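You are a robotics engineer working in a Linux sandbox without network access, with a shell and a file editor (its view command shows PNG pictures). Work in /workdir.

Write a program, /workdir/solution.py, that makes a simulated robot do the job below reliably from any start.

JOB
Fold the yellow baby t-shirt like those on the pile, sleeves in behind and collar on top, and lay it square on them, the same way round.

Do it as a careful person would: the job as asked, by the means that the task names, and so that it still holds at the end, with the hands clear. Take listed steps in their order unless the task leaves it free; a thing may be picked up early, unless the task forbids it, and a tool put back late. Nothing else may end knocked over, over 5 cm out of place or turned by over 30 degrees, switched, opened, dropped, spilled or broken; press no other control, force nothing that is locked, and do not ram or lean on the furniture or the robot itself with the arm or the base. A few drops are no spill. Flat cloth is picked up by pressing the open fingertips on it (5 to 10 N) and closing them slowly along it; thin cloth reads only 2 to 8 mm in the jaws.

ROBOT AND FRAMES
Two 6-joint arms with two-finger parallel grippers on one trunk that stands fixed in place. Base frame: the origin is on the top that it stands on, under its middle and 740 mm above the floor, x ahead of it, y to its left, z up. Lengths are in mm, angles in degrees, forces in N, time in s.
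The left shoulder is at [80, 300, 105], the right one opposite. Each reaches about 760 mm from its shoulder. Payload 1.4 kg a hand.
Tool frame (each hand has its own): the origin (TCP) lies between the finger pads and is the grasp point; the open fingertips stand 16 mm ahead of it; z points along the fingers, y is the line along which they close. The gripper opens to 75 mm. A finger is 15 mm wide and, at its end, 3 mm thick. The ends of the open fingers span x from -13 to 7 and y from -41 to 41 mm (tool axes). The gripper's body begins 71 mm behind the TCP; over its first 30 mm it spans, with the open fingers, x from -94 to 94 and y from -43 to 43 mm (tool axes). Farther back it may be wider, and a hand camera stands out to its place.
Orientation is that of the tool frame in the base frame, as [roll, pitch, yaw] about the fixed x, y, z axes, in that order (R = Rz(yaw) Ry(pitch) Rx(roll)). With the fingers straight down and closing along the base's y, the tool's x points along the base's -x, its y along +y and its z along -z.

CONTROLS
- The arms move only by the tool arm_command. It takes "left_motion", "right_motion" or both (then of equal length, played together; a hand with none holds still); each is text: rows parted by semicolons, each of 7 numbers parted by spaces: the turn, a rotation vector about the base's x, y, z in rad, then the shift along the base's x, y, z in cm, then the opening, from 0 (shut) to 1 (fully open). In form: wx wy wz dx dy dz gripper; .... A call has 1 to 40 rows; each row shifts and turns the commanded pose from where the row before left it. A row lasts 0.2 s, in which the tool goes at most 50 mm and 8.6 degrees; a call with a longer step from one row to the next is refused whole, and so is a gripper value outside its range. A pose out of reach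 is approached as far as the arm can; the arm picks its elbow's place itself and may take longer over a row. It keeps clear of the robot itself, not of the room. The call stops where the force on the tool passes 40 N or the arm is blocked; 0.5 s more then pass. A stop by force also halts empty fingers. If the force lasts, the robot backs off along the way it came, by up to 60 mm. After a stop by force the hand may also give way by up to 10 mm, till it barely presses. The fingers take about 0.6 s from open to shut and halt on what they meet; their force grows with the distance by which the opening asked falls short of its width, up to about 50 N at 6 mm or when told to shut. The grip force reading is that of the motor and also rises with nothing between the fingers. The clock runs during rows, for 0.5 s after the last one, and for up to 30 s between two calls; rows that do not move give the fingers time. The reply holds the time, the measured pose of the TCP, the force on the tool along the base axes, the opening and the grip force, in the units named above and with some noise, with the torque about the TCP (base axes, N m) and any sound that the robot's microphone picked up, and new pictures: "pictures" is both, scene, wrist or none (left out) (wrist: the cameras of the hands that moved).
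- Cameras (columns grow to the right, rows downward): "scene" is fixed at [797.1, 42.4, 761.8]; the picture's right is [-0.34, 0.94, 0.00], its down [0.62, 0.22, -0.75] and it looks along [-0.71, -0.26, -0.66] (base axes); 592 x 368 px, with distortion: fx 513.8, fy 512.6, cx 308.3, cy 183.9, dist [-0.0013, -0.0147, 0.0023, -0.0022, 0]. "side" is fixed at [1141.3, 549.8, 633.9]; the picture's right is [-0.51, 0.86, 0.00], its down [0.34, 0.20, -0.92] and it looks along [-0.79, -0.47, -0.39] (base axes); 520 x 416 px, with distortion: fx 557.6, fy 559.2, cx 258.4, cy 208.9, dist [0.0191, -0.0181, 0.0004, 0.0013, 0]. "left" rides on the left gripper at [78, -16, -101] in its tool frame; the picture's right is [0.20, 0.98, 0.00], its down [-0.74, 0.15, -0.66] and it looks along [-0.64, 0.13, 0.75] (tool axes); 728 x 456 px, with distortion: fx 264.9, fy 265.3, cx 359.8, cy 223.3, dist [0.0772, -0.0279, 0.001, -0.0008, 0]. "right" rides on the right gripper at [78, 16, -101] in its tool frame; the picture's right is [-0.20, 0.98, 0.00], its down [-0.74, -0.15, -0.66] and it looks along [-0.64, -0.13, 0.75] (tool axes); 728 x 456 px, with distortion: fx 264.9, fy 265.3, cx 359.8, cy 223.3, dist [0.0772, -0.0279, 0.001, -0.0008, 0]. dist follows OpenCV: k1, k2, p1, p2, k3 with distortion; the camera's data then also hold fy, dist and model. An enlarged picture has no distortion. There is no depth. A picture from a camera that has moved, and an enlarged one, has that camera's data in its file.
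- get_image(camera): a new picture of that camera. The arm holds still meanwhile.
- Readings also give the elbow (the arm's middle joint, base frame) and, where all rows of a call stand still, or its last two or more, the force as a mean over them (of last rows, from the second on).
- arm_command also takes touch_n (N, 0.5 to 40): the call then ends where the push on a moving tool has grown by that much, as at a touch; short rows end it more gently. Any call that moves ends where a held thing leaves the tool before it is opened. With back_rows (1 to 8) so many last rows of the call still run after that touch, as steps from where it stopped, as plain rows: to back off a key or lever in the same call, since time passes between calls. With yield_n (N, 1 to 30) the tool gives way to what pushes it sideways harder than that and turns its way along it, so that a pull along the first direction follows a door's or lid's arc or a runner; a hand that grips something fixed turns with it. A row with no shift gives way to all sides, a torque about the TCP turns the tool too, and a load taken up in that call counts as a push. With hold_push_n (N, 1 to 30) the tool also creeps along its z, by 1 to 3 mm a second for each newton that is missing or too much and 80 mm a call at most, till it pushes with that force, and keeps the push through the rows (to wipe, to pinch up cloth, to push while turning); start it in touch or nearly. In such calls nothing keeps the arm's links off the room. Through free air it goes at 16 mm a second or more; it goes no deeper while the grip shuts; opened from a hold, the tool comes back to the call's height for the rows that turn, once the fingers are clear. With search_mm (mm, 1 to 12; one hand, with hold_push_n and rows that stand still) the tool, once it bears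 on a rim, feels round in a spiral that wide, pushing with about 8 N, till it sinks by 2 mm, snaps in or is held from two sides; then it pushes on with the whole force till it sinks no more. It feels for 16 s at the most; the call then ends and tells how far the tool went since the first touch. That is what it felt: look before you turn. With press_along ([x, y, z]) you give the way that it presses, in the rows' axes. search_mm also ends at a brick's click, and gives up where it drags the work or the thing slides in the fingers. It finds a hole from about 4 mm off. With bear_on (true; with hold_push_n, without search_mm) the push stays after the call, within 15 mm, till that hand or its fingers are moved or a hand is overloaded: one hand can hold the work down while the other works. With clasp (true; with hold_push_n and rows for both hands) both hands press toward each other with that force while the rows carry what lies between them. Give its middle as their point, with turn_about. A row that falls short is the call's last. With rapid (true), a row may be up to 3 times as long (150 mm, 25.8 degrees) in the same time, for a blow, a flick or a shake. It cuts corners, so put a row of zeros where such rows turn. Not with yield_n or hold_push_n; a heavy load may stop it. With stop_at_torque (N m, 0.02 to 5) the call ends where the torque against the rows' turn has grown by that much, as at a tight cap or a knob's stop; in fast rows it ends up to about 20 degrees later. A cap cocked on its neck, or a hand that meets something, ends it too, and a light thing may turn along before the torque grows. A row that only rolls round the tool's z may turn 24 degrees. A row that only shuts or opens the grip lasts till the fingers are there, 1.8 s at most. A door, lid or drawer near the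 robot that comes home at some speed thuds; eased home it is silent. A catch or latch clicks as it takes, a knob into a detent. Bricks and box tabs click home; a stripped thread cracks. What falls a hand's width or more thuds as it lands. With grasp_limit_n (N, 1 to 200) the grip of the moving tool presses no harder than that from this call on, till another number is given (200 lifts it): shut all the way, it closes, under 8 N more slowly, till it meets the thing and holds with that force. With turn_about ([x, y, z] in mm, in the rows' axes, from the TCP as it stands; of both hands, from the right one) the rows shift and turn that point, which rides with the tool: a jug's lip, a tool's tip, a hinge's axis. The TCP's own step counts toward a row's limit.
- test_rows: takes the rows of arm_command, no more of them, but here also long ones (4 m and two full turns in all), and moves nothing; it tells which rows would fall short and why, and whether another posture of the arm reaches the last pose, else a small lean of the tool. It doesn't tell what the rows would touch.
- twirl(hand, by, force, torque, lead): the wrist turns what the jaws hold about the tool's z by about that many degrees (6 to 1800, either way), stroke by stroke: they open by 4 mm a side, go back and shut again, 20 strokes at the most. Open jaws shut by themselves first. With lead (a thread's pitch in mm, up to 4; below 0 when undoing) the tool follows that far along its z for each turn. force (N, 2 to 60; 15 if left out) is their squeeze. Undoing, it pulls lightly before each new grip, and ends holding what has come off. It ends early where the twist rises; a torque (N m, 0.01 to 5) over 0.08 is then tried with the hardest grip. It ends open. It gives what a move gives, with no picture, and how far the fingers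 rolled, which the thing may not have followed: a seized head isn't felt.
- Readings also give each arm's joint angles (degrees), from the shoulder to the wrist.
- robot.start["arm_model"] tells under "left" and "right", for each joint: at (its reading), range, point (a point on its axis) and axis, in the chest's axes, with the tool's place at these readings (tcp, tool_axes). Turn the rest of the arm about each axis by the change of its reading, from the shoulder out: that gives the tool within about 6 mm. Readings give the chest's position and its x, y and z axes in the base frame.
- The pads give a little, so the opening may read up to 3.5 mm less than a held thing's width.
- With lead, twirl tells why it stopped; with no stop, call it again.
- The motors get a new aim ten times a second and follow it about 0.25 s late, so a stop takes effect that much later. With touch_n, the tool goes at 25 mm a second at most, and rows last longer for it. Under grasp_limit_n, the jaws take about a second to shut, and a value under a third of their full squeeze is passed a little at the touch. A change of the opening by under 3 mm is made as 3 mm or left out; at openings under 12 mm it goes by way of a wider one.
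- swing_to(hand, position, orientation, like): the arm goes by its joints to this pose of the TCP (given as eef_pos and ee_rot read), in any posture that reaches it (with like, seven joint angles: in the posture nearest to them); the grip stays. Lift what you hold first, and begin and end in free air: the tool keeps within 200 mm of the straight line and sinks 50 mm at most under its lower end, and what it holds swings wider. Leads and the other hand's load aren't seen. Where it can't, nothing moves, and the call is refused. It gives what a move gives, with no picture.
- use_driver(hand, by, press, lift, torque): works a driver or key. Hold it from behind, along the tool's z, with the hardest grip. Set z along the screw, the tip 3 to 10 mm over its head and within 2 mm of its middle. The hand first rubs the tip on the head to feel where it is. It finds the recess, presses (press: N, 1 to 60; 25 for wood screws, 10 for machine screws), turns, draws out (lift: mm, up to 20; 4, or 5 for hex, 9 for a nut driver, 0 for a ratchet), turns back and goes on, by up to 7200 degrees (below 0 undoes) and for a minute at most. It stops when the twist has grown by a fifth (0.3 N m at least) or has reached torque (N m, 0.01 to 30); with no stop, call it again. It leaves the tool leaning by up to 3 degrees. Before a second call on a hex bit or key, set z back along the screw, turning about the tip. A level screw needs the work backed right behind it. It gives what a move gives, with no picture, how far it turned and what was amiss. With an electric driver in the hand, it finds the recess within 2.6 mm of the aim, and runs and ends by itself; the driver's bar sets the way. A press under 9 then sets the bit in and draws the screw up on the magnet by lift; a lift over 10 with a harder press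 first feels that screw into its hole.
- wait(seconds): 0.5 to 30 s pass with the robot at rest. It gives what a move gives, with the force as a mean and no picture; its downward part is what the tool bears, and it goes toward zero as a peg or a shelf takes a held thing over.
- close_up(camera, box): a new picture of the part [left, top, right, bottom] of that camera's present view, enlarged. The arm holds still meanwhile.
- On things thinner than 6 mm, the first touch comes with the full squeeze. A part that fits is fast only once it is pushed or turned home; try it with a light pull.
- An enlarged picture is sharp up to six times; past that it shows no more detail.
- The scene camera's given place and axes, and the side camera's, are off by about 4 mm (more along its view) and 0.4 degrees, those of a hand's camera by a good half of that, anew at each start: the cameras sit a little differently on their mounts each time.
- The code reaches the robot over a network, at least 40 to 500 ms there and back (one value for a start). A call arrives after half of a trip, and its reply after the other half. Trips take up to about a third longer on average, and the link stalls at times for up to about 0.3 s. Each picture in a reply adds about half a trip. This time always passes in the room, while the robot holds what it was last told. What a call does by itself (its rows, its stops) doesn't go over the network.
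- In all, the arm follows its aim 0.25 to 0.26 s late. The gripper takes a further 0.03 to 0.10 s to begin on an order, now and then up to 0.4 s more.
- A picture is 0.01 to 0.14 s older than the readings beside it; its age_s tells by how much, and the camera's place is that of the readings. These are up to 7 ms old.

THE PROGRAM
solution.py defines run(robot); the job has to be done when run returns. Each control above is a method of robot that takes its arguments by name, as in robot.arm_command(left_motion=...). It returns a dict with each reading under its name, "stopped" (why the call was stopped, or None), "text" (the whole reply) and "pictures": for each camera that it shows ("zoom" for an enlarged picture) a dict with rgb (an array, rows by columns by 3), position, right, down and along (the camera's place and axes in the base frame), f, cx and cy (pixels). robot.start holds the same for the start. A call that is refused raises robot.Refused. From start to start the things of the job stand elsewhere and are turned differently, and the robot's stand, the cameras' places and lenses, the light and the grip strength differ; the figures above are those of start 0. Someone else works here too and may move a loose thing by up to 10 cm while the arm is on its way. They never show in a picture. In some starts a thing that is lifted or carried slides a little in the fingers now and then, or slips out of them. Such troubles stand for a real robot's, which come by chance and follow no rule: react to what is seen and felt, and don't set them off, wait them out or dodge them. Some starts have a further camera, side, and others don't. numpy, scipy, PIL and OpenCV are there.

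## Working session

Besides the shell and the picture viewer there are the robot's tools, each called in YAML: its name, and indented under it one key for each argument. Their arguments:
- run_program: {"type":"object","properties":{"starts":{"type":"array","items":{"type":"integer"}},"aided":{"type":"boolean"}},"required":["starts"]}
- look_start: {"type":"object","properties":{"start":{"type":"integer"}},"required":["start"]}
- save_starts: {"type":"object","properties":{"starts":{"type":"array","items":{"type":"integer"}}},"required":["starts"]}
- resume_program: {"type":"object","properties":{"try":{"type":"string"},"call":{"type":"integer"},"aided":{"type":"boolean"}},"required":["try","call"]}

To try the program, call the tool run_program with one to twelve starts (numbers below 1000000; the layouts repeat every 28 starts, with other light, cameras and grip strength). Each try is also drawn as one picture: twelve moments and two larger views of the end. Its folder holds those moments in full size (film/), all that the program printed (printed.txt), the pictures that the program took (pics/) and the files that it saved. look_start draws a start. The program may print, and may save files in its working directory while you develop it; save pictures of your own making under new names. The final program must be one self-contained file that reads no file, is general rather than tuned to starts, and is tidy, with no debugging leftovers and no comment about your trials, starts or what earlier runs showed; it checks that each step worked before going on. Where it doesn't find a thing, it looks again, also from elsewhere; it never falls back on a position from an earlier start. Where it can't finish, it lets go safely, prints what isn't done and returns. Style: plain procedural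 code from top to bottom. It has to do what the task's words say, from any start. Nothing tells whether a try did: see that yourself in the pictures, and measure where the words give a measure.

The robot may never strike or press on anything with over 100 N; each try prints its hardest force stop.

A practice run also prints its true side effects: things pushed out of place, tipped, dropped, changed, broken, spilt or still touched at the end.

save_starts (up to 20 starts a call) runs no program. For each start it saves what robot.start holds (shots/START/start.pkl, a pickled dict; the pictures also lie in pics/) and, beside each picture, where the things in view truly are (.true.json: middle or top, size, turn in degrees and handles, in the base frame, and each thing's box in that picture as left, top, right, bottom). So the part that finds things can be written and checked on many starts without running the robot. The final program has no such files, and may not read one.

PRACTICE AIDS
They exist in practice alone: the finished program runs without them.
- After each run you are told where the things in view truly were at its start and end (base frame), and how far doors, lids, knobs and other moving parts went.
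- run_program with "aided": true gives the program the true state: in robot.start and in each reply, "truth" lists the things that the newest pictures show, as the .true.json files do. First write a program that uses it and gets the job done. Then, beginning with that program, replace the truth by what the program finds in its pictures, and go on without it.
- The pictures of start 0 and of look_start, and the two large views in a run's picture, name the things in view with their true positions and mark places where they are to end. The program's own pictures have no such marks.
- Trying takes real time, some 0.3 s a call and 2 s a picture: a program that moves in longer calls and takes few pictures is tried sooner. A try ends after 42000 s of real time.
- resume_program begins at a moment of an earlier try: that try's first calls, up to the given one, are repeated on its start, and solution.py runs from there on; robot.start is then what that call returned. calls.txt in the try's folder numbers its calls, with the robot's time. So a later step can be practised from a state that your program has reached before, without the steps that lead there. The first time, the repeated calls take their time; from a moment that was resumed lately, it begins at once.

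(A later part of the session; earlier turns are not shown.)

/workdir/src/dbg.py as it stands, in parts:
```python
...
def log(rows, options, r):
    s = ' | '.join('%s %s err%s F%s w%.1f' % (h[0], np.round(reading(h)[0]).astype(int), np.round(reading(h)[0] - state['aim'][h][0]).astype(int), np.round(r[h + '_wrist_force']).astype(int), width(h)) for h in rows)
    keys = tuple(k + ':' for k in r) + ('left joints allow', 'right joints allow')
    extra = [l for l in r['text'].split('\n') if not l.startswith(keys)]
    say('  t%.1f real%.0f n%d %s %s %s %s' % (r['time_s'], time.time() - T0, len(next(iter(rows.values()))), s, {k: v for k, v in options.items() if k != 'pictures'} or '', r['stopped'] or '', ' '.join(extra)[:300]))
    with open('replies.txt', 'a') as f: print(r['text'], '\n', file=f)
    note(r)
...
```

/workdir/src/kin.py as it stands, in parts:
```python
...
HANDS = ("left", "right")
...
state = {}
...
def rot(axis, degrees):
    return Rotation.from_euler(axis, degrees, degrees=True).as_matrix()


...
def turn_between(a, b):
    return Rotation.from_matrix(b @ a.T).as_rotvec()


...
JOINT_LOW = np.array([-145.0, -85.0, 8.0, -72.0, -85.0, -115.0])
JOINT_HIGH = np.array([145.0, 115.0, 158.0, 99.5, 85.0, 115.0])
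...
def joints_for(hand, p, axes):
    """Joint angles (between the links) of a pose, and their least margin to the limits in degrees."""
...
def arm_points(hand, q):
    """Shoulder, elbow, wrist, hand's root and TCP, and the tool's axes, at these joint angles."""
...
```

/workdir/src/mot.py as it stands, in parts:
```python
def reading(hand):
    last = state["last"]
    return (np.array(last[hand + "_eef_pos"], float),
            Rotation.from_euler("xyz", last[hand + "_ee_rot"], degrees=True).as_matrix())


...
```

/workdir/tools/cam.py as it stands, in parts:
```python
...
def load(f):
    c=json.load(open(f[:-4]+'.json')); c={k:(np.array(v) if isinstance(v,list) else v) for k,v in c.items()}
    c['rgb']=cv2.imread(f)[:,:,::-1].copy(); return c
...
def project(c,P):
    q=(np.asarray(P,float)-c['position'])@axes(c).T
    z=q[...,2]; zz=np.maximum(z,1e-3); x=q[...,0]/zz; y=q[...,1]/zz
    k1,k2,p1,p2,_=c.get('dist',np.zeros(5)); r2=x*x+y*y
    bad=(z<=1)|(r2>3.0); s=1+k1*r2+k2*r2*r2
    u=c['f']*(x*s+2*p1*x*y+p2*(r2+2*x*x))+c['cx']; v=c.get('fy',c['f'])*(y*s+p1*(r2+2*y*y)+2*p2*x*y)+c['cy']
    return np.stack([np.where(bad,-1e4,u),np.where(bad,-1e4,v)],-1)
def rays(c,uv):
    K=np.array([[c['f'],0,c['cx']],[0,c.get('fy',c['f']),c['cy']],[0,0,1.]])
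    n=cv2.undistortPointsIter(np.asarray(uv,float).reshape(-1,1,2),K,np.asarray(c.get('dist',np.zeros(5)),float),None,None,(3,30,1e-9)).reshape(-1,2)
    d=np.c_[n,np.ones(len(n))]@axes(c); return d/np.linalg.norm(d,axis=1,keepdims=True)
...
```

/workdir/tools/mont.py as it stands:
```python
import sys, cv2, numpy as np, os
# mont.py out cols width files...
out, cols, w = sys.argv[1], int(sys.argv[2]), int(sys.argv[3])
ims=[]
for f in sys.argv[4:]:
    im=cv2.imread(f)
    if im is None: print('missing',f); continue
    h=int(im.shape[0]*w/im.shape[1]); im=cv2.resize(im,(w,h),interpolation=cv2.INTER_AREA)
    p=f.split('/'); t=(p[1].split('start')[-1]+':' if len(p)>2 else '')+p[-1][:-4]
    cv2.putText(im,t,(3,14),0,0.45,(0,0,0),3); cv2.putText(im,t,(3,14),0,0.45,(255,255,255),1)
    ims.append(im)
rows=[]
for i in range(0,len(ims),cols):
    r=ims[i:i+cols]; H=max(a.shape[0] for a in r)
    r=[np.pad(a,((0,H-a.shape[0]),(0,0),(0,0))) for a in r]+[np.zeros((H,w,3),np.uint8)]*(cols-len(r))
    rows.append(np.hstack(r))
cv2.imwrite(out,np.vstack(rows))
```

run_program:
  starts: [0,9,15,7,3,20]

```text
start 0: the program ran to its end; ended at 48 s after 22 calls; force stops 0; side effects: none; picture: runs/007_start0/film.png
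truly, at the start (base frame, mm): baby t-shirt middle [244.0, -260.0, 28.0], its own corners (two of the hem, then the upper outer ends) [[265.0, -237.0, 1.0], [231.0, -218.0, 1.0], [189.0, -289.0, 1.0], [299.0, -176.0, 24.0]], the middle of its top edge [310.0, -307.0, 8.0], 25% lying open; folded baby t-shirt middle [265.0, 149.0, 30.0], turned 90.0 degrees; folded baby t-shirt middle [269.0, 146.0, 10.0], turned 87.0 degrees
truly, at the end (base frame, mm): baby t-shirt middle [244.0, -260.0, 28.0], its own corners (two of the hem, then the upper outer ends) [[265.0, -237.0, 1.0], [231.0, -218.0, 1.0], [189.0, -289.0, 1.0], [299.0, -176.0, 24.0]], the middle of its top edge [310.0, -307.0, 8.0], 25% lying open; folded baby t-shirt middle [265.0, 149.0, 30.0], turned 90.0 degrees; folded baby t-shirt middle [269.0, 146.0, 10.0], turned 87.0 degrees
real 122.67542052268982

start 9: the program ran to its end; ended at 34 s after 22 calls; force stops 0; side effects: none; picture: runs/007_start9/film.png
truly, at the start (base frame, mm): baby t-shirt middle [275.0, -191.0, 28.0], its own corners (two of the hem, then the upper outer ends) [[300.0, -172.0, 1.0], [271.0, -147.0, 1.0], [216.0, -209.0, 1.0], [345.0, -119.0, 24.0]], the middle of its top edge [332.0, -249.0, 8.0], 25% lying open; folded baby t-shirt middle [288.0, 192.0, 30.0], turned 90.0 degrees; folded baby t-shirt middle [292.0, 189.0, 10.0], turned 87.0 degrees
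truly, at the end (base frame, mm): baby t-shirt middle [275.0, -191.0, 28.0], its own corners (two of the hem, then the upper outer ends) [[300.0, -172.0, 1.0], [271.0, -147.0, 1.0], [216.0, -209.0, 1.0], [345.0, -119.0, 24.0]], the middle of its top edge [332.0, -249.0, 8.0], 25% lying open; folded baby t-shirt middle [288.0, 192.0, 30.0], turned 90.0 degrees; folded baby t-shirt middle [292.0, 189.0, 10.0], turned 87.0 degrees
real 97.52920413017273

start 15: the program ran to its end; ended at 34 s after 22 calls; force stops 0; side effects: none; picture: runs/007_start15/film.png
truly, at the start (base frame, mm): baby t-shirt middle [315.0, -203.0, 28.0], its own corners (two of the hem, then the upper outer ends) [[344.0, -190.0, 1.0], [321.0, -159.0, 1.0], [254.0, -208.0, 1.0], [399.0, -148.0, 24.0]], the middle of its top edge [357.0, -272.0, 8.0], 25% lying open; folded baby t-shirt middle [287.0, 167.0, 30.0], turned 95.0 degrees; folded baby t-shirt middle [291.0, 165.0, 10.0], turned 92.0 degrees
truly, at the end (base frame, mm): baby t-shirt middle [315.0, -203.0, 28.0], its own corners (two of the hem, then the upper outer ends) [[344.0, -190.0, 1.0], [321.0, -159.0, 1.0], [254.0, -208.0, 1.0], [399.0, -148.0, 24.0]], the middle of its top edge [357.0, -272.0, 8.0], 25% lying open; folded baby t-shirt middle [287.0, 167.0, 30.0], turned 95.0 degrees; folded baby t-shirt middle [291.0, 165.0, 10.0], turned 92.0 degrees
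real 99.24982762336731

start 7: the program ran to its end; ended at 34 s after 22 calls; force stops 0; side effects: none; picture: runs/007_start7/film.png
truly, at the start (base frame, mm): baby t-shirt middle [222.0, -182.0, 28.0], its own corners (two of the hem, then the upper outer ends) [[193.0, -193.0, 1.0], [214.0, -225.0, 1.0], [284.0, -182.0, 1.0], [135.0, -231.0, 24.0]], the middle of its top edge [185.0, -110.0, 8.0], 25% lying open; shallow wash basket middle [421.0, 227.0, 28.0], turned -82.0 degrees; folded baby t-shirt middle [125.0, -557.0, 30.0], turned -89.0 degrees; folded baby t-shirt middle [121.0, -555.0, 10.0], turned -91.0 degrees
truly, at the end (base frame, mm): baby t-shirt middle [222.0, -182.0, 28.0], its own corners (two of the hem, then the upper outer ends) [[193.0, -193.0, 1.0], [214.0, -225.0, 1.0], [284.0, -182.0, 1.0], [135.0, -231.0, 24.0]], the middle of its top edge [185.0, -110.0, 8.0], 25% lying open; shallow wash basket middle [421.0, 227.0, 28.0], turned -82.0 degrees; folded baby t-shirt middle [125.0, -557.0, 30.0], turned -89.0 degrees; folded baby t-shirt middle [121.0, -555.0, 10.0], turned -91.0 degrees
real 99.11481380462646

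start 3: the program ran to its end; ended at 40 s after 22 calls; force stops 0; side effects: none; picture: runs/007_start3/film.png
truly, at the start (base frame, mm): baby t-shirt middle [311.0, -202.0, 28.0], its own corners (two of the hem, then the upper outer ends) [[334.0, -182.0, 1.0], [304.0, -158.0, 1.0], [252.0, -223.0, 1.0], [377.0, -127.0, 24.0]], the middle of its top edge [369.0, -258.0, 8.0], 25% lying open; folded baby t-shirt middle [320.0, 184.0, 30.0], turned 92.0 degrees; folded baby t-shirt middle [323.0, 181.0, 10.0], turned 89.0 degrees
truly, at the end (base frame, mm): baby t-shirt middle [311.0, -202.0, 28.0], its own corners (two of the hem, then the upper outer ends) [[334.0, -182.0, 1.0], [304.0, -158.0, 1.0], [252.0, -223.0, 1.0], [377.0, -127.0, 24.0]], the middle of its top edge [369.0, -258.0, 8.0], 25% lying open; folded baby t-shirt middle [320.0, 184.0, 30.0], turned 92.0 degrees; folded baby t-shirt middle [323.0, 181.0, 10.0], turned 89.0 degrees
real 109.14819526672363

start 20: the program ran to its end; ended at 37 s after 22 calls; force stops 0; side effects: none; picture: runs/007_start20/film.png
truly, at the start (base frame, mm): baby t-shirt middle [263.0, -246.0, 28.0], its own corners (two of the hem, then the upper outer ends) [[289.0, -229.0, 1.0], [262.0, -202.0, 1.0], [203.0, -260.0, 1.0], [338.0, -180.0, 24.0]], the middle of its top edge [315.0, -309.0, 8.0], 25% lying open; folded baby t-shirt middle [302.0, 163.0, 30.0], turned 85.0 degrees; folded baby t-shirt middle [305.0, 160.0, 10.0], turned 83.0 degrees
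truly, at the end (base frame, mm): baby t-shirt middle [263.0, -246.0, 28.0], its own corners (two of the hem, then the upper outer ends) [[289.0, -229.0, 1.0], [262.0, -202.0, 1.0], [203.0, -260.0, 1.0], [338.0, -180.0, 24.0]], the middle of its top edge [315.0, -309.0, 8.0], 25% lying open; folded baby t-shirt middle [302.0, 163.0, 30.0], turned 85.0 degrees; folded baby t-shirt middle [305.0, 160.0, 10.0], turned 83.0 degrees
real 104.33036255836487
```

```bash
cd /workdir; ls runs/007_start9; cut -c1-220 runs/007_start9/log.txt | head -16; P=runs/007_start9/pics; python3 tools/mont.py view/a.png 4 380 $(ls $P/*right.png | tail -n +2 | head -16)
```

```text
calls.txt
data.pkl
film
film.png
log.txt
pics
printed.txt
replies.txt
solution.py
  t1.4 real6 n4 l [329 281 170] err[-1  1  0] F[3 0 2] w0.0 | r [ 329 -279  168] err[-1  1 -2] F[4 0 1] w0.0   
  t3.0 real12 n4 l [251 261 170] err[1 1 0] F[1 0 0] w0.0 | r [ 252 -259  169] err[ 2  1 -1] F[2 0 1] w0.0   
  t5.0 real18 n7 l [247 200 180] err[-3  0  0] F[-1  1 -2] w0.0 | r [ 248 -200  180] err[-2  0  0] F[-2 -1 -1] w0.0   
  t7.2 real25 n8 l [248 199 179] err[-2 -1 -1] F[ 2 -1  1] w0.0 | r [ 250 -199  180] err[0 1 0] F[2 1 2] w0.0   
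  t9.5 real32 n7 l [300 152 169] err[ 0  2 -1] F[-2  1 -2] w0.0 | r [ 299 -152  170] err[-1 -2  0] F[-1 -1 -1] w0.0   
  t11.5 real38 n7 l [301 151 130] err[1 1 0] F[ 0 -1  1] w0.0 | r [ 300 -151  131] err[ 0 -1  1] F[1 1 0] w0.0   
  t13.4 real43 n6 l [377 152 169] err[-3  2 -1] F[-3  0  0] w0.0 | r [ 378 -151  170] err[-2 -1  0] F[-3 -1 -2] w0.0   
  t15.3 real49 n6 l [303 199 279] err[ 3 -1 -1] F[-1 -1 -2] w0.0 | r [ 302 -198  280] err[2 2 0] F[ 0  0 -1] w0.0   
  t17.8 real55 n9 l [298 200 279] err[-2  0 -1] F[1 0 3] w0.0 | r [ 299 -200  279] err[-1  0 -1] F[1 1 2] w0.0   
  t20.7 real62 n11 l [299 301 397] err[-1  1 -3] F[ 0  1 -1] w0.0 | r [ 298 -302  397] err[-2 -2 -3] F[ 0  2 -2] w0.0   
  t23.2 real69 n8 l [331 330 251] err[1 0 1] F[ 1 -1  1] w0.0 | r [ 332 -332  252] err[ 2 -2  2] F[1 0 1] w0.0   
  t24.8 real73 n5 l [233 379 170] err[ 3 -1  0] F[1 1 2] w0.0 | r [ 232 -380  171] err[2 0 1] F[1 1 0] w0.0   
  t27.2 real80 n9 l [230 382 169] err[ 0  2 -1] F[2 0 1] w0.0 | r [ 231 -382  170] err[ 1 -2  0] F[ 1 -1  1] w0.0   
  t30.0 real87 n10 l [331 379 129] err[ 1 -1 -1] F[0 0 1] w0.0 | r [ 331 -378  130] err[1 2 0] F[-2  1 -1] w0.0   
  t31.6 real91 n5 l [421 298 129] err[ 1 -2 -1] F[-5  0 -2] w0.0 | r [ 421 -297  130] err[1 3 0] F[-5  1 -2] w0.0   
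  t33.3 real96 n5 l [332 279 168] err[ 2 -1 -1] F[2 0 2] w0.0 | r [ 331 -279  169] err[ 1  1 -1] F[ 2 -1  1] w0.0   
```

View /workdir/view/a.png

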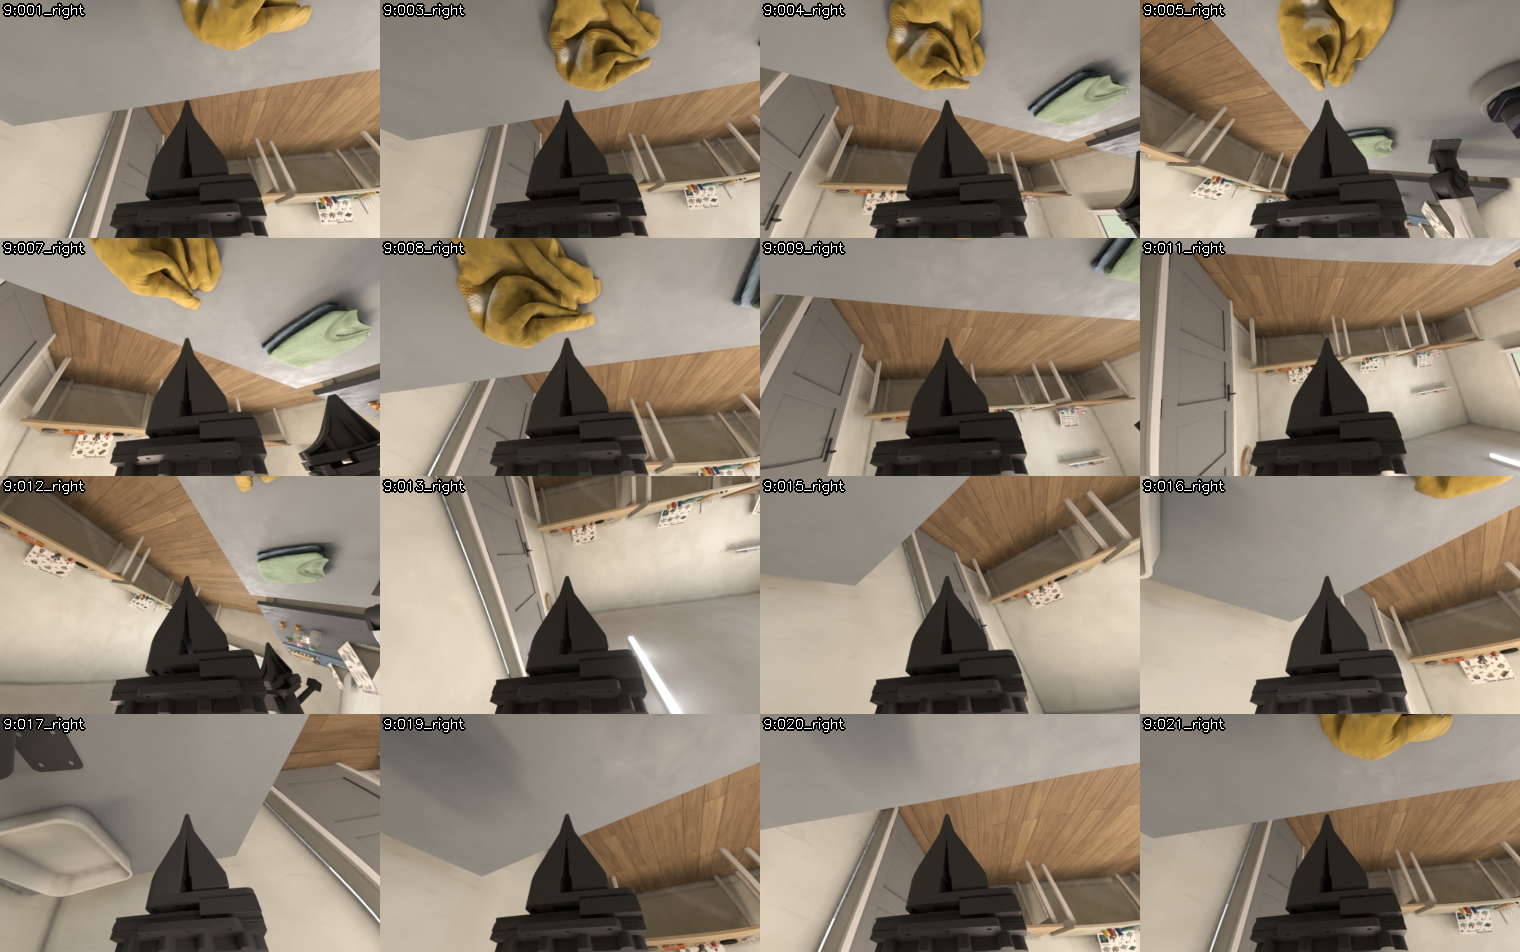

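```bash
cd /workdir; cat > tools/manh.py <<'E'
import sys,pickle; sys.path.insert(0,'tools'); sys.path.insert(0,'src')
from cam import *
from kin import *
np.set_printoptions(precision=1,suppress=True,linewidth=200)
lsd=cv2.createLineSegmentDetector()
def segs(c,hand=False):
    g=cv2.cvtColor(c['rgb'],cv2.COLOR_RGB2GRAY)
    L=lsd.detect(g)[0].reshape(-1,4)
    ln=np.hypot(L[:,0]-L[:,2],L[:,1]-L[:,3]); k=ln>18
    if hand:
        m=(L[:,:2]+L[:,2:])/2
        k&=~((abs(m[:,0]-364)<20+(m[:,1]-185)*0.75)&(m[:,1]>185))
    L=L[k]; ln=ln[k]
    a=rays(c,L[:,:2]); b=rays(c,L[:,2:]); n=np.cross(a,b); s=np.linalg.norm(n,axis=1)
    return n/s[:,None], ln
def cost(n,w,M,sig):
    r=abs(n@M).min(1); return -(w*np.exp(-0.5*(r/sig)**2)).sum()
def fit(n,w,yaw,free=True):
    M0=rot('z',yaw); best=None
    for x0 in np.random.default_rng(0).normal(0,3,(12,3)):
        x=x0
        for sig in (0.03,0.012,0.005):
            f=lambda e: cost(n,w,Rotation.from_rotvec(np.radians(e)).as_matrix().T@M0,sig)
            o=minimize(f,x,method='BFGS'); x=o.x
        if abs(x).max()<12 and (best is None or o.fun<best[0]): best=(o.fun,x)
    return best[1], -best[0]/w.sum()
if __name__=='__main__':
  out={}
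  for s in map(int,sys.argv[1:]):
    D=pickle.load(open(f'runs/007_start{s}/data.pkl','rb'))
    ys=[]
    for cam in ('scene','side'):
        n,w=segs(D[0][1][cam]); Y=np.arange(-15,15,0.1); y=Y[np.argmin([cost(n,w,rot('z',y),0.01) for y in Y])]; ys.append(y)
    yaw=np.mean(ys); print('start',s,'room yaw',np.array(ys))
    for k,(r,p) in enumerate(D):
        line=''
        for h in HANDS:
            n,w=segs(p[h],True); e,q=fit(n,w,yaw)
            R=Rotation.from_euler('xyz',r[h+'_ee_rot'],degrees=True).as_matrix()
            out[s,h,k]=(e,q)
            line+=' %s base%18s tool%18s q%.2f |'%(h[0],e,R.T@e,q)
        print('%2d'%k,line)
  pickle.dump(out,open('/tmp/manh_%s.pkl'%sys.argv[1],'wb'))
E
python3 tools/manh.py 9 0 > /tmp/o1 & python3 tools/manh.py 15 3 20 >/tmp/o2; wait; cat /tmp/o1; head -17 /tmp/o2
```

```text
start 9 room yaw [-1.5 -1.1]
 0  l base  [ 0.2 -1.5  0.9] tool  [-0.3 -1.5 -0.9] q0.57 | r base  [-0.2 -3.8 -0.3] tool  [ 0.3 -3.8  0.3] q0.59 |
 1  l base  [ 0.  -1.6  0.8] tool  [-0.2 -1.6 -0.8] q0.58 | r base  [ 0.2 -3.7 -0.1] tool  [-0.2 -3.7 -0. ] q0.57 |
 2  l base  [-0.5 -1.4  1.1] tool  [-0.6 -1.4 -1.1] q0.51 | r base  [ 1.  -3.7 -0.3] tool  [ 1.3 -3.6  0.2] q0.42 |
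 3  l base  [-1.1 -1.8  0.9] tool  [-1.7 -1.3 -0.9] q0.38 | r base  [ 1.5 -3.7 -0.6] tool  [ 3.4 -2.1  0.5] q0.39 |
 4  l base  [-0.4 -1.5  0.7] tool  [-0.8 -1.4 -0.6] q0.48 | r base  [ 1.1 -3.6 -0.1] tool  [ 1.5 -3.4  0. ] q0.41 |
 5  l base  [-0.2 -1.5  0.6] tool  [ 0.2 -1.5 -0.6] q0.55 | r base  [ 0.8 -3.8  0.2] tool  [-0.8 -3.8 -0.1] q0.48 |
 6  l base  [-0.3 -1.3  0.7] tool  [-0.3 -1.4 -0.5] q0.66 | r base  [ 0.7 -3.5 -0.2] tool  [ 0.6 -3.6 -0. ] q0.60 |
 7  l base  [-0.5 -1.2  0.6] tool  [-0.3 -1.4 -0.5] q0.66 | r base  [ 1.  -3.5 -0.2] tool  [ 0.3 -3.7 -0.1] q0.61 |
 8  l base  [-1.1 -1.4  0.7] tool  [-1.3 -1.2 -0.9] q0.55 | r base  [ 1.5 -3.4 -0.5] tool  [ 2.8 -2.4  0.5] q0.44 |
 9  l base  [-0.2 -1.5  0.7] tool  [-0.5 -1.5 -0.5] q0.60 | r base  [ 0.1 -3.7 -0.5] tool  [ 0.5 -3.7  0.4] q0.66 |
10  l base  [ 0.3 -1.5  0.6] tool  [ 0.3 -1.5 -0.5] q0.60 | r base  [-0.9 -3.7 -0.2] tool  [-1.  -3.6 -0. ] q0.68 |
11  l base  [ 0.8 -1.7  0.7] tool  [ 0.  -1.8 -0.7] q0.61 | r base  [-1.5 -3.6 -0.1] tool  [-0.5 -3.9  0.1] q0.54 |
12  l base  [ 0.9 -1.2  0.6] tool  [ 0.9 -1.2 -0.5] q0.53 | r base  [-2.1 -3.   0. ] tool  [-2.6 -2.6 -0.1] q0.55 |
13  l base  [ 0.7 -1.7  0.9] tool  [-0.1 -1.8 -0.9] q0.64 | r base  [-1.2 -3.6 -0.4] tool  [-0.1 -3.8  0.4] q0.72 |
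14  l base  [ 0.3 -1.5  0.8] tool  [-0.3 -1.5 -0.8] q0.66 | r base  [-0.4 -3.7 -0.1] tool  [ 0.3 -3.7  0.1] q0.67 |
15  l base  [ 0.2 -1.4  0.9] tool  [-0.3 -1.4 -0.8] q0.63 | r base  [-0.2 -3.6 -0.3] tool  [ 0.3 -3.6  0.2] q0.65 |
start 0 room yaw [-0.9 -1.2]
 0  l base  [-0.5 -2.3 -2.1] tool  [ 0.7 -2.3  2. ] q0.51 | r base  [-0.5  4.4 -1.3] tool     [0.7 4.3 1.3] q0.65 |
 1  l base  [-0.6 -2.4 -2. ] tool  [ 0.9 -2.3  1.9] q0.54 | r base  [-1.   4.1 -1.3] tool     [1.2 4.1 1.3] q0.50 |
 2  l base  [-1.2 -1.8 -1.8] tool  [ 0.3 -2.2  1.7] q0.47 | r base  [-2.6  3.4 -1.5] tool     [0.5 4.4 1.3] q0.47 |
 3  l base  [-1.6 -1.9 -1.9] tool  [-1.4 -2.2  1.7] q0.49 | r base  [-3.2  2.9 -1.6] tool  [-2.1  3.9  1.3] q0.42 |
 4  l base  [-1.1 -1.9 -2.2] tool  [-0.  -2.2  2.2] q0.50 | r base  [-3.3  3.2 -1.2] tool     [0.6 4.6 1. ] q0.49 |
 5  l base  [-1.3 -1.9 -2.2] tool  [ 1.3 -1.9  2.2] q0.56 | r base  [-3.1  2.8 -1. ] tool     [3.1 2.8 1. ] q0.49 |
 6  l base  [-0.6 -2.  -1.9] tool  [ 0.5 -2.   1.9] q0.69 | r base  [-2.4  3.8 -1.3] tool     [1.4 4.4 1. ] q0.57 |
 7  l base  [ 0.1 -2.2 -1.8] tool  [ 0.4 -2.   2. ] q0.63 | r base  [-1.6  4.1 -1.1] tool     [0.8 4.4 0.9] q0.58 |
 8  l base  [-0.5 -1.9 -2. ] tool  [-0.8 -2.   1.8] q0.60 | r base  [-2.1  3.8 -1.4] tool  [-2.3  3.9  0.9] q0.48 |
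 9  l base  [ 1.9 -2.2 -1.5] tool  [ 0.4 -2.2  2.3] q0.58 | r base  [ 1.6  4.5 -0.6] tool  [-0.2  4.5  1.6] q0.68 |
10  l base  [ 1.3 -2.3 -2. ] tool  [ 1.  -2.2  2.2] q0.55 | r base  [ 1.4  4.2 -1.2] tool     [1.5 4.1 1.5] q0.67 |
11  l base  [ 0.7 -2.5 -2. ] tool  [ 1.  -2.4  1.9] q0.60 | r base  [ 2.6  3.6 -1.5] tool  [-0.1  4.4  1.6] q0.55 |
12  l base  [ 1.4 -1.8 -2. ] tool  [ 1.8 -1.4  2.1] q0.49 | r base  [ 3.   3.4 -1.2] tool     [2.9 3.4 1.4] q0.49 |
13  l base  [ 0.1 -2.6 -1.6] tool  [ 0.8 -2.4  1.6] q0.70 | r base  [ 1.5  3.9 -1.5] tool     [0.  4.2 1.5] q0.70 |
14  l base  [-0.5 -2.3 -1.8] tool  [ 0.6 -2.3  1.7] q0.60 | r base  [-0.3  4.  -1.3] tool     [0.5 4.  1.3] q0.75 |
15  l base  [-0.4 -2.2 -2. ] tool  [ 0.6 -2.2  1.9] q0.48 | r base  [-0.5  4.3 -1.4] tool     [0.7 4.3 1.3] q0.62 |
start 15 room yaw [3.4 3.7]
 0  l base  [-1.5 -1.   1.4] tool  [ 1.3 -1.1 -1.5] q0.64 | r base  [-0.3 -2.7  2.6] tool  [ 0.  -2.7 -2.6] q0.67 |
 1  l base  [-1.4 -1.   1.3] tool  [ 1.2 -1.  -1.5] q0.57 | r base  [-0.3 -2.9  2.6] tool  [-0.1 -2.8 -2.7] q0.55 |
 2  l base  [-1.5 -0.3  1.4] tool  [ 0.7 -1.1 -1.6] q0.57 | r base  [ 0.5 -2.7  2.3] tool  [ 0.7 -2.6 -2.4] q0.48 |
 3  l base  [-1.6 -0.4  1.3] tool  [-0.3 -1.5 -1.5] q0.43 | r base  [ 1.  -2.6  2.4] tool  [ 2.  -1.8 -2.4] q0.39 |
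 4  l base  [-1.3 -0.4  1.1] tool  [ 0.6 -1.1 -1.2] q0.45 | r base  [ 0.6 -2.6  2.9] tool  [ 0.7 -2.4 -2.9] q0.44 |
 5  l base  [-1.2 -0.9  1.2] tool  [ 1.2 -0.9 -1.2] q0.59 | r base  [ 0.8 -2.7  3. ] tool  [-0.8 -2.7 -3. ] q0.53 |
 6  l base  [-1.4 -0.4  1. ] tool  [ 0.8 -0.9 -1.2] q0.64 | r base  [-0.2 -2.7  2.5] tool  [ 0.3 -2.4 -2.8] q0.63 |
 7  l base  [-1.6 -0.3  0.6] tool  [ 0.8 -0.9 -1.3] q0.69 | r base  [-0.7 -3.   2.2] tool  [ 0.  -2.5 -2.9] q0.68 |
 8  l base  [-1.7 -0.1  0.5] tool  [ 0.1 -1.2 -1.2] q0.50 | r base  [-0.2 -2.9  2.2] tool  [ 1.7 -1.9 -2.6] q0.50 |
 9  l base  [-1.4 -1.1 -0.3] tool  [ 0.9 -1.1 -1.1] q0.61 | r base  [-2.6 -2.7  1.4] tool  [ 0.1 -2.7 -2.9] q0.72 |
10  l base  [-1.4 -1.5  0.5] tool  [ 1.5 -0.7 -1.3] q0.65 | r base  [-2.2 -2.6  2.3] tool  [-0.7 -2.8 -2.9] q0.68 |
11  l base  [-1.2 -2.1  1.2] tool  [ 1.9 -1.2 -1.5] q0.63 | r base  [-1.7 -2.6  2.7] tool  [-0.4 -3.  -2.7] q0.54 |
12  l base  [-0.8 -1.9  1.1] tool  [ 1.9  0.3 -1.4] q0.58 | r base  [-2.3 -2.1  2.6] tool  [-2.  -2.2 -2.8] q0.54 |
13  l base  [-1.2 -1.8  1.5] tool  [ 1.7 -1.3 -1.5] q0.74 | r base  [-1.  -2.8  2.5] tool  [-0.1 -3.  -2.5] q0.68 |
14  l base  [-1.4 -1.1  1.4] tool  [ 1.4 -1.1 -1.5] q0.67 | r base  [-0.4 -2.8  2.6] tool  [ 0.2 -2.8 -2.6] q0.77 |
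15  l base  [-1.5 -1.1  1.3] tool  [ 1.3 -1.1 -1.5] q0.63 | r base  [-0.4 -2.8  2.5] tool  [ 0.1 -2.8 -2.6] q0.63 |
```

```bash
cd /workdir; cat > /tmp/a.py <<'E'
import sys,pickle; sys.path.insert(0,'tools'); sys.path.insert(0,'src')
from cam import *
from kin import *
np.set_printoptions(precision=1,suppress=True,linewidth=200)
M=pickle.load(open('/tmp/manh_9.pkl','rb')); M.update(pickle.load(open('/tmp/manh_15.pkl','rb')))
rows=[]
for s in (9,0,15,3,20):
    D=pickle.load(open(f'runs/007_start{s}/data.pkl','rb')); tiles=[]
    for h in HANDS:
        Q=[];Rs=[];E=[]
        for k,(r,p) in enumerate(D):
            R=Rotation.from_euler('xyz',r[h+'_ee_rot'],degrees=True).as_matrix()
            Q.append(joints_for(h,r[h+'_eef_pos'],R)[0]); Rs.append(R); E.append(M[s,h,k][0])
        def res(d):
            dd=np.array([d[0],0,0,d[1],d[2],d[3]])
            return np.concatenate([np.degrees(turn_between(R,arm_points(h,q+dd)[1]))-e for q,R,e in zip(Q,Rs,E)])
        o=least_squares(res,np.zeros(4),loss='soft_l1',f_scale=0.3); d=o.x
        print(s,h,'J1,pitch,J5,J6',d,'rms %.2f'%np.sqrt((o.fun**2).mean()))
        if s in (9,0,15) and h=='right':
          for k in (0,3,6,9):
            for cam in ('side','scene'):
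                r,p=D[k]; c=p[cam]
                t0=np.array(r[h+'_eef_pos'])+Rs[k]@[-3,0,16]
                P,A=arm_points(h,Q[k]+[d[0],0,0,d[1],d[2],d[3]]); t1=P[-1]+A@[-3,0,16]
                u0,u1=project(c,t0),project(c,t1)
                im=cv2.warpAffine(c['rgb'],np.array([[4,0,90-4*u0[0]],[0,4,120-4*u0[1]]]),(180,200),flags=cv2.INTER_CUBIC)
                cv2.circle(im,(90,120),3,(255,0,0),-1); cv2.circle(im,tuple(int(v) for v in (u1-u0)*4+[90,120]),3,(0,255,0),-1)
                cv2.putText(im,f'{s} {k} {cam}',(2,12),0,0.45,(255,255,0),1); tiles.append(im)
    if tiles: rows.append(np.hstack(tiles))
cv2.imwrite('view/a.png',np.vstack(rows)[:,:,::-1])
E
python3 /tmp/a.py
```

```text
9 left J1,pitch,J5,J6 [ 0.1 -1.5  0.3 -0.6] rms 0.17
9 right J1,pitch,J5,J6 [ 0.1 -3.7 -0.6  0.2] rms 0.26
0 left J1,pitch,J5,J6 [ 0.4 -2.3 -0.6  2.3] rms 0.16
0 right J1,pitch,J5,J6 [ 0.7  4.3 -0.6  1.9] rms 0.34
15 left J1,pitch,J5,J6 [ 0.6 -1.1 -1.2 -0.9] rms 0.22
15 right J1,pitch,J5,J6 [-0.1 -2.7 -0.2 -2.8] rms 0.18
3 left J1,pitch,J5,J6 [-0.4  0.5  1.3 -0.3] rms 0.18
3 right J1,pitch,J5,J6 [-0.1 -3.2 -0.4 -3.3] rms 0.26
20 left J1,pitch,J5,J6 [ 0.  -0.8 -0.5 -2.4] rms 0.25
20 right J1,pitch,J5,J6 [-0.2  2.3 -0.9 -1.7] rms 0.25
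```

View /workdir/view/a.png

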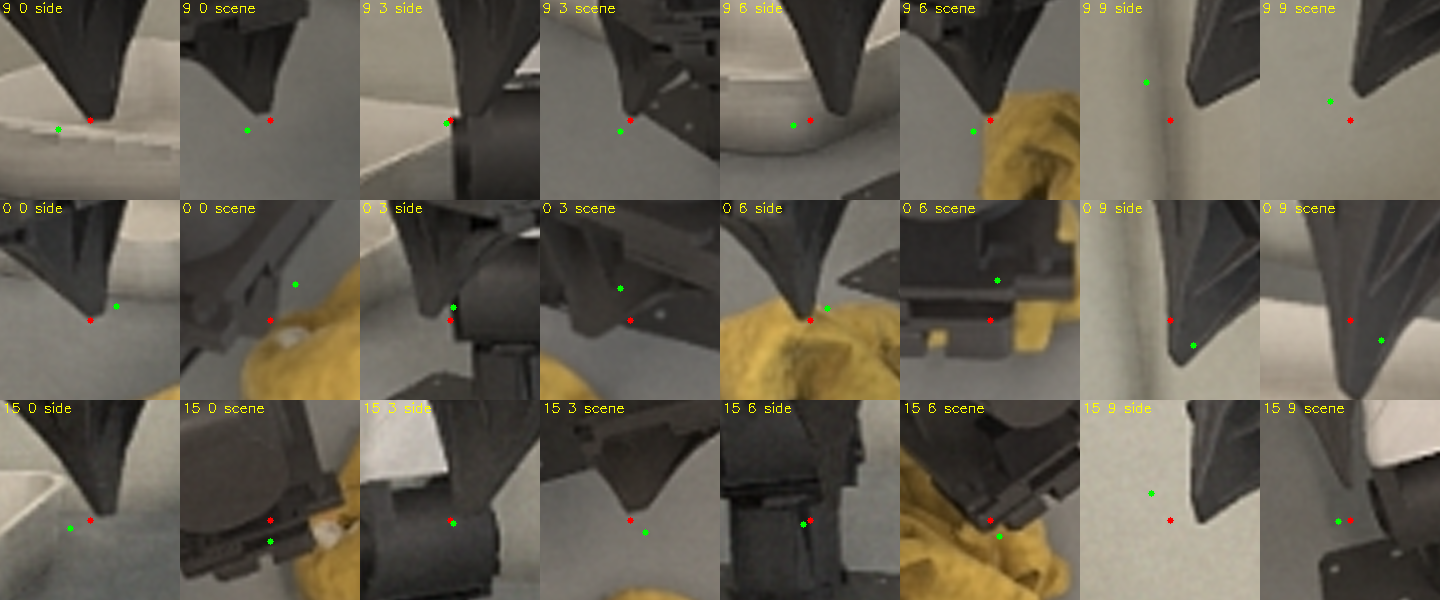

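```bash
cd /workdir
cat > /tmp/a.py <<'E'
import sys,pickle; sys.path.insert(0,'tools'); sys.path.insert(0,'src')
from cam import *
from kin import *
np.set_printoptions(precision=1,suppress=True,linewidth=200)
d=pickle.load(open('shots/0/start.pkl','rb'))
def cam_at(h,q):
    c0=d['pictures'][h]; R0=Rotation.from_euler('xyz',d[h+'_ee_rot'],degrees=True).as_matrix(); p0=np.array(d[h+'_eef_pos'])
    P,A=arm_points(h,q); T=A@R0.T; c=dict(c0); c['position']=P[-1]+T@(c0['position']-p0)
    for k in('right','down','along'): c[k]=T@c0[k]
    return c,P
def score(q,h,G):
    c,P=cam_at(h,q); uv=project(c,G); u,v=uv[:,0],uv[:,1]
    edge=np.minimum(np.minimum(u,728-u),np.minimum(v,456-v))
    wedge=np.maximum(185-v,(abs(u-358)-8-(v-190)*0.55)*0.85)
    wedge=np.minimum(wedge,np.maximum(380-v,abs(u-364)-160))
    m=np.minimum(edge,wedge); vis=1/(1+np.exp(-np.clip(m/8,-30,30)))
    dv=c['position']-G; ob=np.hypot(dv[:,0],dv[:,1])/np.maximum(dv[:,2],1)
    # own arm in the way
    occ=np.ones(len(G))
    for a,b in ((P[0]-[0,0,100],P[0]),(P[0],P[1]),(P[1],P[2])):
        for t in np.linspace(0,1,5):
            s=a+(b-a)*t; e=-dv/np.linalg.norm(dv,axis=1,keepdims=True); w=s-c['position']; al=e@w
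            dist=np.linalg.norm(w-al[:,None]*e,axis=1); occ*=np.where(al>0,1/(1+np.exp(-np.clip((dist-50)/5,-30,30))),1)
    pen=max(0,200-P[-1][2])/100+max(0,150-np.hypot(*P[-1][:2]))/100+max(0,P[:,0].max()-470)/100
    return -(vis*occ).mean()+0.25*ob.mean()+pen,(vis*occ).mean(),ob.mean(),c['position'],P[-1]
from scipy.optimize import differential_evolution
for h,(x0,x1,y0,y1) in [('right',(100,480,-400,60)),('left',(100,480,-300,100)),('left',(130,430,40,340)),('right',(0,300,-680,-400))]:
    G=np.array([[x,y,0] for x in np.linspace(x0,x1,9) for y in np.linspace(y0,y1,9)])
    for seed in range(3):
        o=differential_evolution(lambda q:score(q,h,G)[0],list(zip(JOINT_LOW+2,JOINT_HIGH-2)),seed=seed,maxiter=70,popsize=10,polish=False)
        print(h,o.x,['%.2f'%v if np.ndim(v)==0 else v for v in score(o.x,h,G)])
E
timeout 550 python3 /tmp/a.py
```

```text
right [ 31.  -19.4  50.8  97.4  12.9  92.9] ['-0.82', '0.93', '0.46', array([ 134. , -101.9,  516. ]), array([ 226.8, -108.1,  428.5])]
right [ 34.  -20.7  50.7  97.1  11.1  93.9] ['-0.82', '0.94', '0.47', array([ 120.7, -102.3,  519.2]), array([ 215.8, -106.1,  434.2])]
right [ 29.7 -21.5  50.1  97.5  14.6  93.2] ['-0.82', '0.93', '0.46', array([ 120.5, -112.6,  526.5]), array([ 215.9, -115.3,  441.7])]
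left [ -44.7    8.8   16.4   97.5   -9.3 -111.4] ['-0.90', '0.99', '0.36', array([193.8,   5.8, 577.7]), array([277.6,  -8.1, 482. ])]
left [ -35.8    8.7   19.4   96.5  -15.7 -111.9] ['-0.90', '0.99', '0.35', array([235.3,  26.5, 575.7]), array([312.8,  15. , 474.6])]
left [ -40.5    8.9   17.4   96.4  -13.1 -111.5] ['-0.91', '0.99', '0.35', array([211.8,  14.9, 579.6]), array([293.3,  -0.2, 482.1])]
left [-68.1 -19.8  62.1  97.3  38.  112. ] ['-0.93', '0.99', '0.26', array([242.4, 203.4, 518.6]), array([269.9, 137. , 412.8])]
left [  23.9  -24.1   57.    97.1  -26.2 -113. ] ['-0.92', '0.98', '0.26', array([251.5, 250.6, 549.1]), array([302.9, 288.4, 438.2])]
left [  21.8  -26.6   58.4   96.4  -29.5 -109.8] ['-0.92', '0.98', '0.25', array([228.5, 231.4, 550.4]), array([289.5, 265.5, 443.2])]
right [ -27.3  -19.    61.5   97.1  -35.8 -112.6] ['-0.93', '1.00', '0.25', array([ 146. , -496.4,  515.8]), array([ 211.2, -524.1,  409.6])]
right [-113.3  -26.2   58.4   96.8   23.8  111.1] ['-0.93', '0.99', '0.25', array([ 116.7, -484.1,  542.6]), array([  71.7, -535. ,  434.5])]
right [-111.6  -20.6   55.3   95.2   24.4  112.1] ['-0.93', '0.99', '0.24', array([ 109.6, -512.4,  547.2]), array([  68.8, -563.1,  437.4])]
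```

```bash
cd /workdir; cat > /tmp/a.py <<'E'
import sys,pickle,glob; sys.path.insert(0,'tools'); sys.path.insert(0,'src')
from cam import *
np.set_printoptions(precision=2,suppress=True,linewidth=200)
def samp(c,P):
    uv=project(c,P); ok=(uv[:,0]>0)&(uv[:,0]<c['rgb'].shape[1]-1)&(uv[:,1]>0)&(uv[:,1]<c['rgb'].shape[0]-1)
    return c['rgb'][uv[ok,1].astype(int),uv[ok,0].astype(int)].astype(float)+1
def grid(x0,x1,y0,y1,z): return np.array([[x,y,z] for x in np.linspace(x0,x1,25) for y in np.linspace(y0,y1,25)])
for s in list(range(0,30,2)):
    d=pickle.load(open(f'shots/{s}/start.pkl','rb')); T={}
    for f in glob.glob(f'shots/{s}/pics/*.true.json'):
        for t in json.load(open(f))['things']: T[t['name'],t['centre'][2]]=t
    c=d['pictures']['scene']; sh=T['baby t-shirt',28.0]['centre']
    tb=samp(c,grid(100,400,-400,100,0)); g=np.median(tb,0)
    def f(a):
        a=a/g; return np.c_[np.log(a[:,0]/a[:,1]),np.log(a[:,1]/a[:,2]),a[:,1]]
    y=f(samp(c,grid(sh[0]-40,sh[0]+40,sh[1]-40,sh[1]+40,40)))
    cl=d['pictures']['left']; g0=g; g=np.median(cl['rgb'][10:60,200:500].reshape(-1,3),0)
    fl=f(cl['rgb'][250:300,290:400].reshape(-1,3)+1.); g=g0
    pl=T['folded baby t-shirt',30.0]['centre']; p=samp(c,grid(pl[0]-50,pl[0]+50,pl[1]-50,pl[1]+50,40))
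    print(s,g,'shirt rg',np.percentile(y[:,0],[10,50,90]),'gb',np.percentile(y[:,1],[10,50,90]),'| floor rg',np.percentile(fl[:,0],[50]),'gb',np.percentile(fl[:,1],[50,95]),'| pile',np.median(f(p),0) if len(p) else '')
E
python3 /tmp/a.py
```

```text
0 [131. 126. 116.] shirt rg [0.17 0.19 0.23] gb [0.59 0.67 0.73] | floor rg [0.18] gb [0.29 0.32] | pile [-0.1   0.12  1.21]
2 [137. 121. 101.] shirt rg [0.16 0.2  0.32] gb [0.48 0.66 1.4 ] | floor rg [0.25] gb [0.3  0.36] | pile [-0.01 -0.04  1.18]
4 [168. 158. 140.] shirt rg [0.13 0.16 0.26] gb [0.5  0.6  0.91] | floor rg [0.22] gb [0.32 0.35] | pile [-0.12  0.05  0.96]
6 [126. 133. 131.] shirt rg [0.17 0.19 0.24] gb [0.52 0.64 1.  ] | floor rg [0.24] gb [0.3  0.33] | pile [-0.04 -0.02  1.28]
8 [126.  113.   97.5] shirt rg [0.17 0.19 0.23] gb [0.55 0.67 0.74] | floor rg [0.24] gb [0.3  0.33] | pile [-0.1   0.11  1.24]
10 [143.  121.5  99. ] shirt rg [0.03 0.18 0.26] gb [0.06 0.63 1.04] | floor rg [0.18] gb [0.27 0.29] | pile [-0.12  0.11  1.22]
12 [135. 138. 129.] shirt rg [0.13 0.17 0.25] gb [0.5  0.59 0.91] | floor rg [0.23] gb [0.31 0.36] | pile [-0.03 -0.08  0.7 ]
14 [154. 143. 136.] shirt rg [0.12 0.18 0.25] gb [0.33 0.71 0.94] | floor rg [-0.02] gb [-0.01  0.01] | pile [-0.1   0.14  1.33]
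16 [113.  107.   97.5] shirt rg [0.1  0.18 0.26] gb [0.39 0.72 1.33] | floor rg [0.2] gb [0.26 0.29] | pile [-0.14  0.14  1.26]
18 [134. 116.  91.] shirt rg [0.15 0.18 0.22] gb [0.46 0.58 0.67] | floor rg [0.21] gb [0.28 0.32] | pile [-0.13  0.02  1.3 ]
20 [130. 130. 120.] shirt rg [0.17 0.19 0.23] gb [0.55 0.68 0.75] | floor rg [0.23] gb [0.32 0.36] | pile [-0.1   0.12  1.2 ]
22 [119. 117. 109.] shirt rg [0.15 0.18 0.29] gb [0.51 0.64 1.21] | floor rg [0.23] gb [0.28 0.31] | pile [-0.02 -0.05  0.62]
24 [128. 119. 106.] shirt rg [0.17 0.2  0.32] gb [0.53 0.7  1.32] | floor rg [0.33] gb [0.16 0.2 ] | pile [-0.14  0.11  1.13]
26 [143. 133. 120.] shirt rg [0.14 0.17 0.25] gb [0.51 0.66 1.08] | floor rg [0.23] gb [0.29 0.34] | pile [-0.13  0.12  1.14]
28 [120. 110. 100.] shirt rg [0.16 0.19 0.23] gb [0.54 0.66 0.81] | floor rg [0.23] gb [0.3  0.33] | pile [-0.12  0.15  1.25]
```

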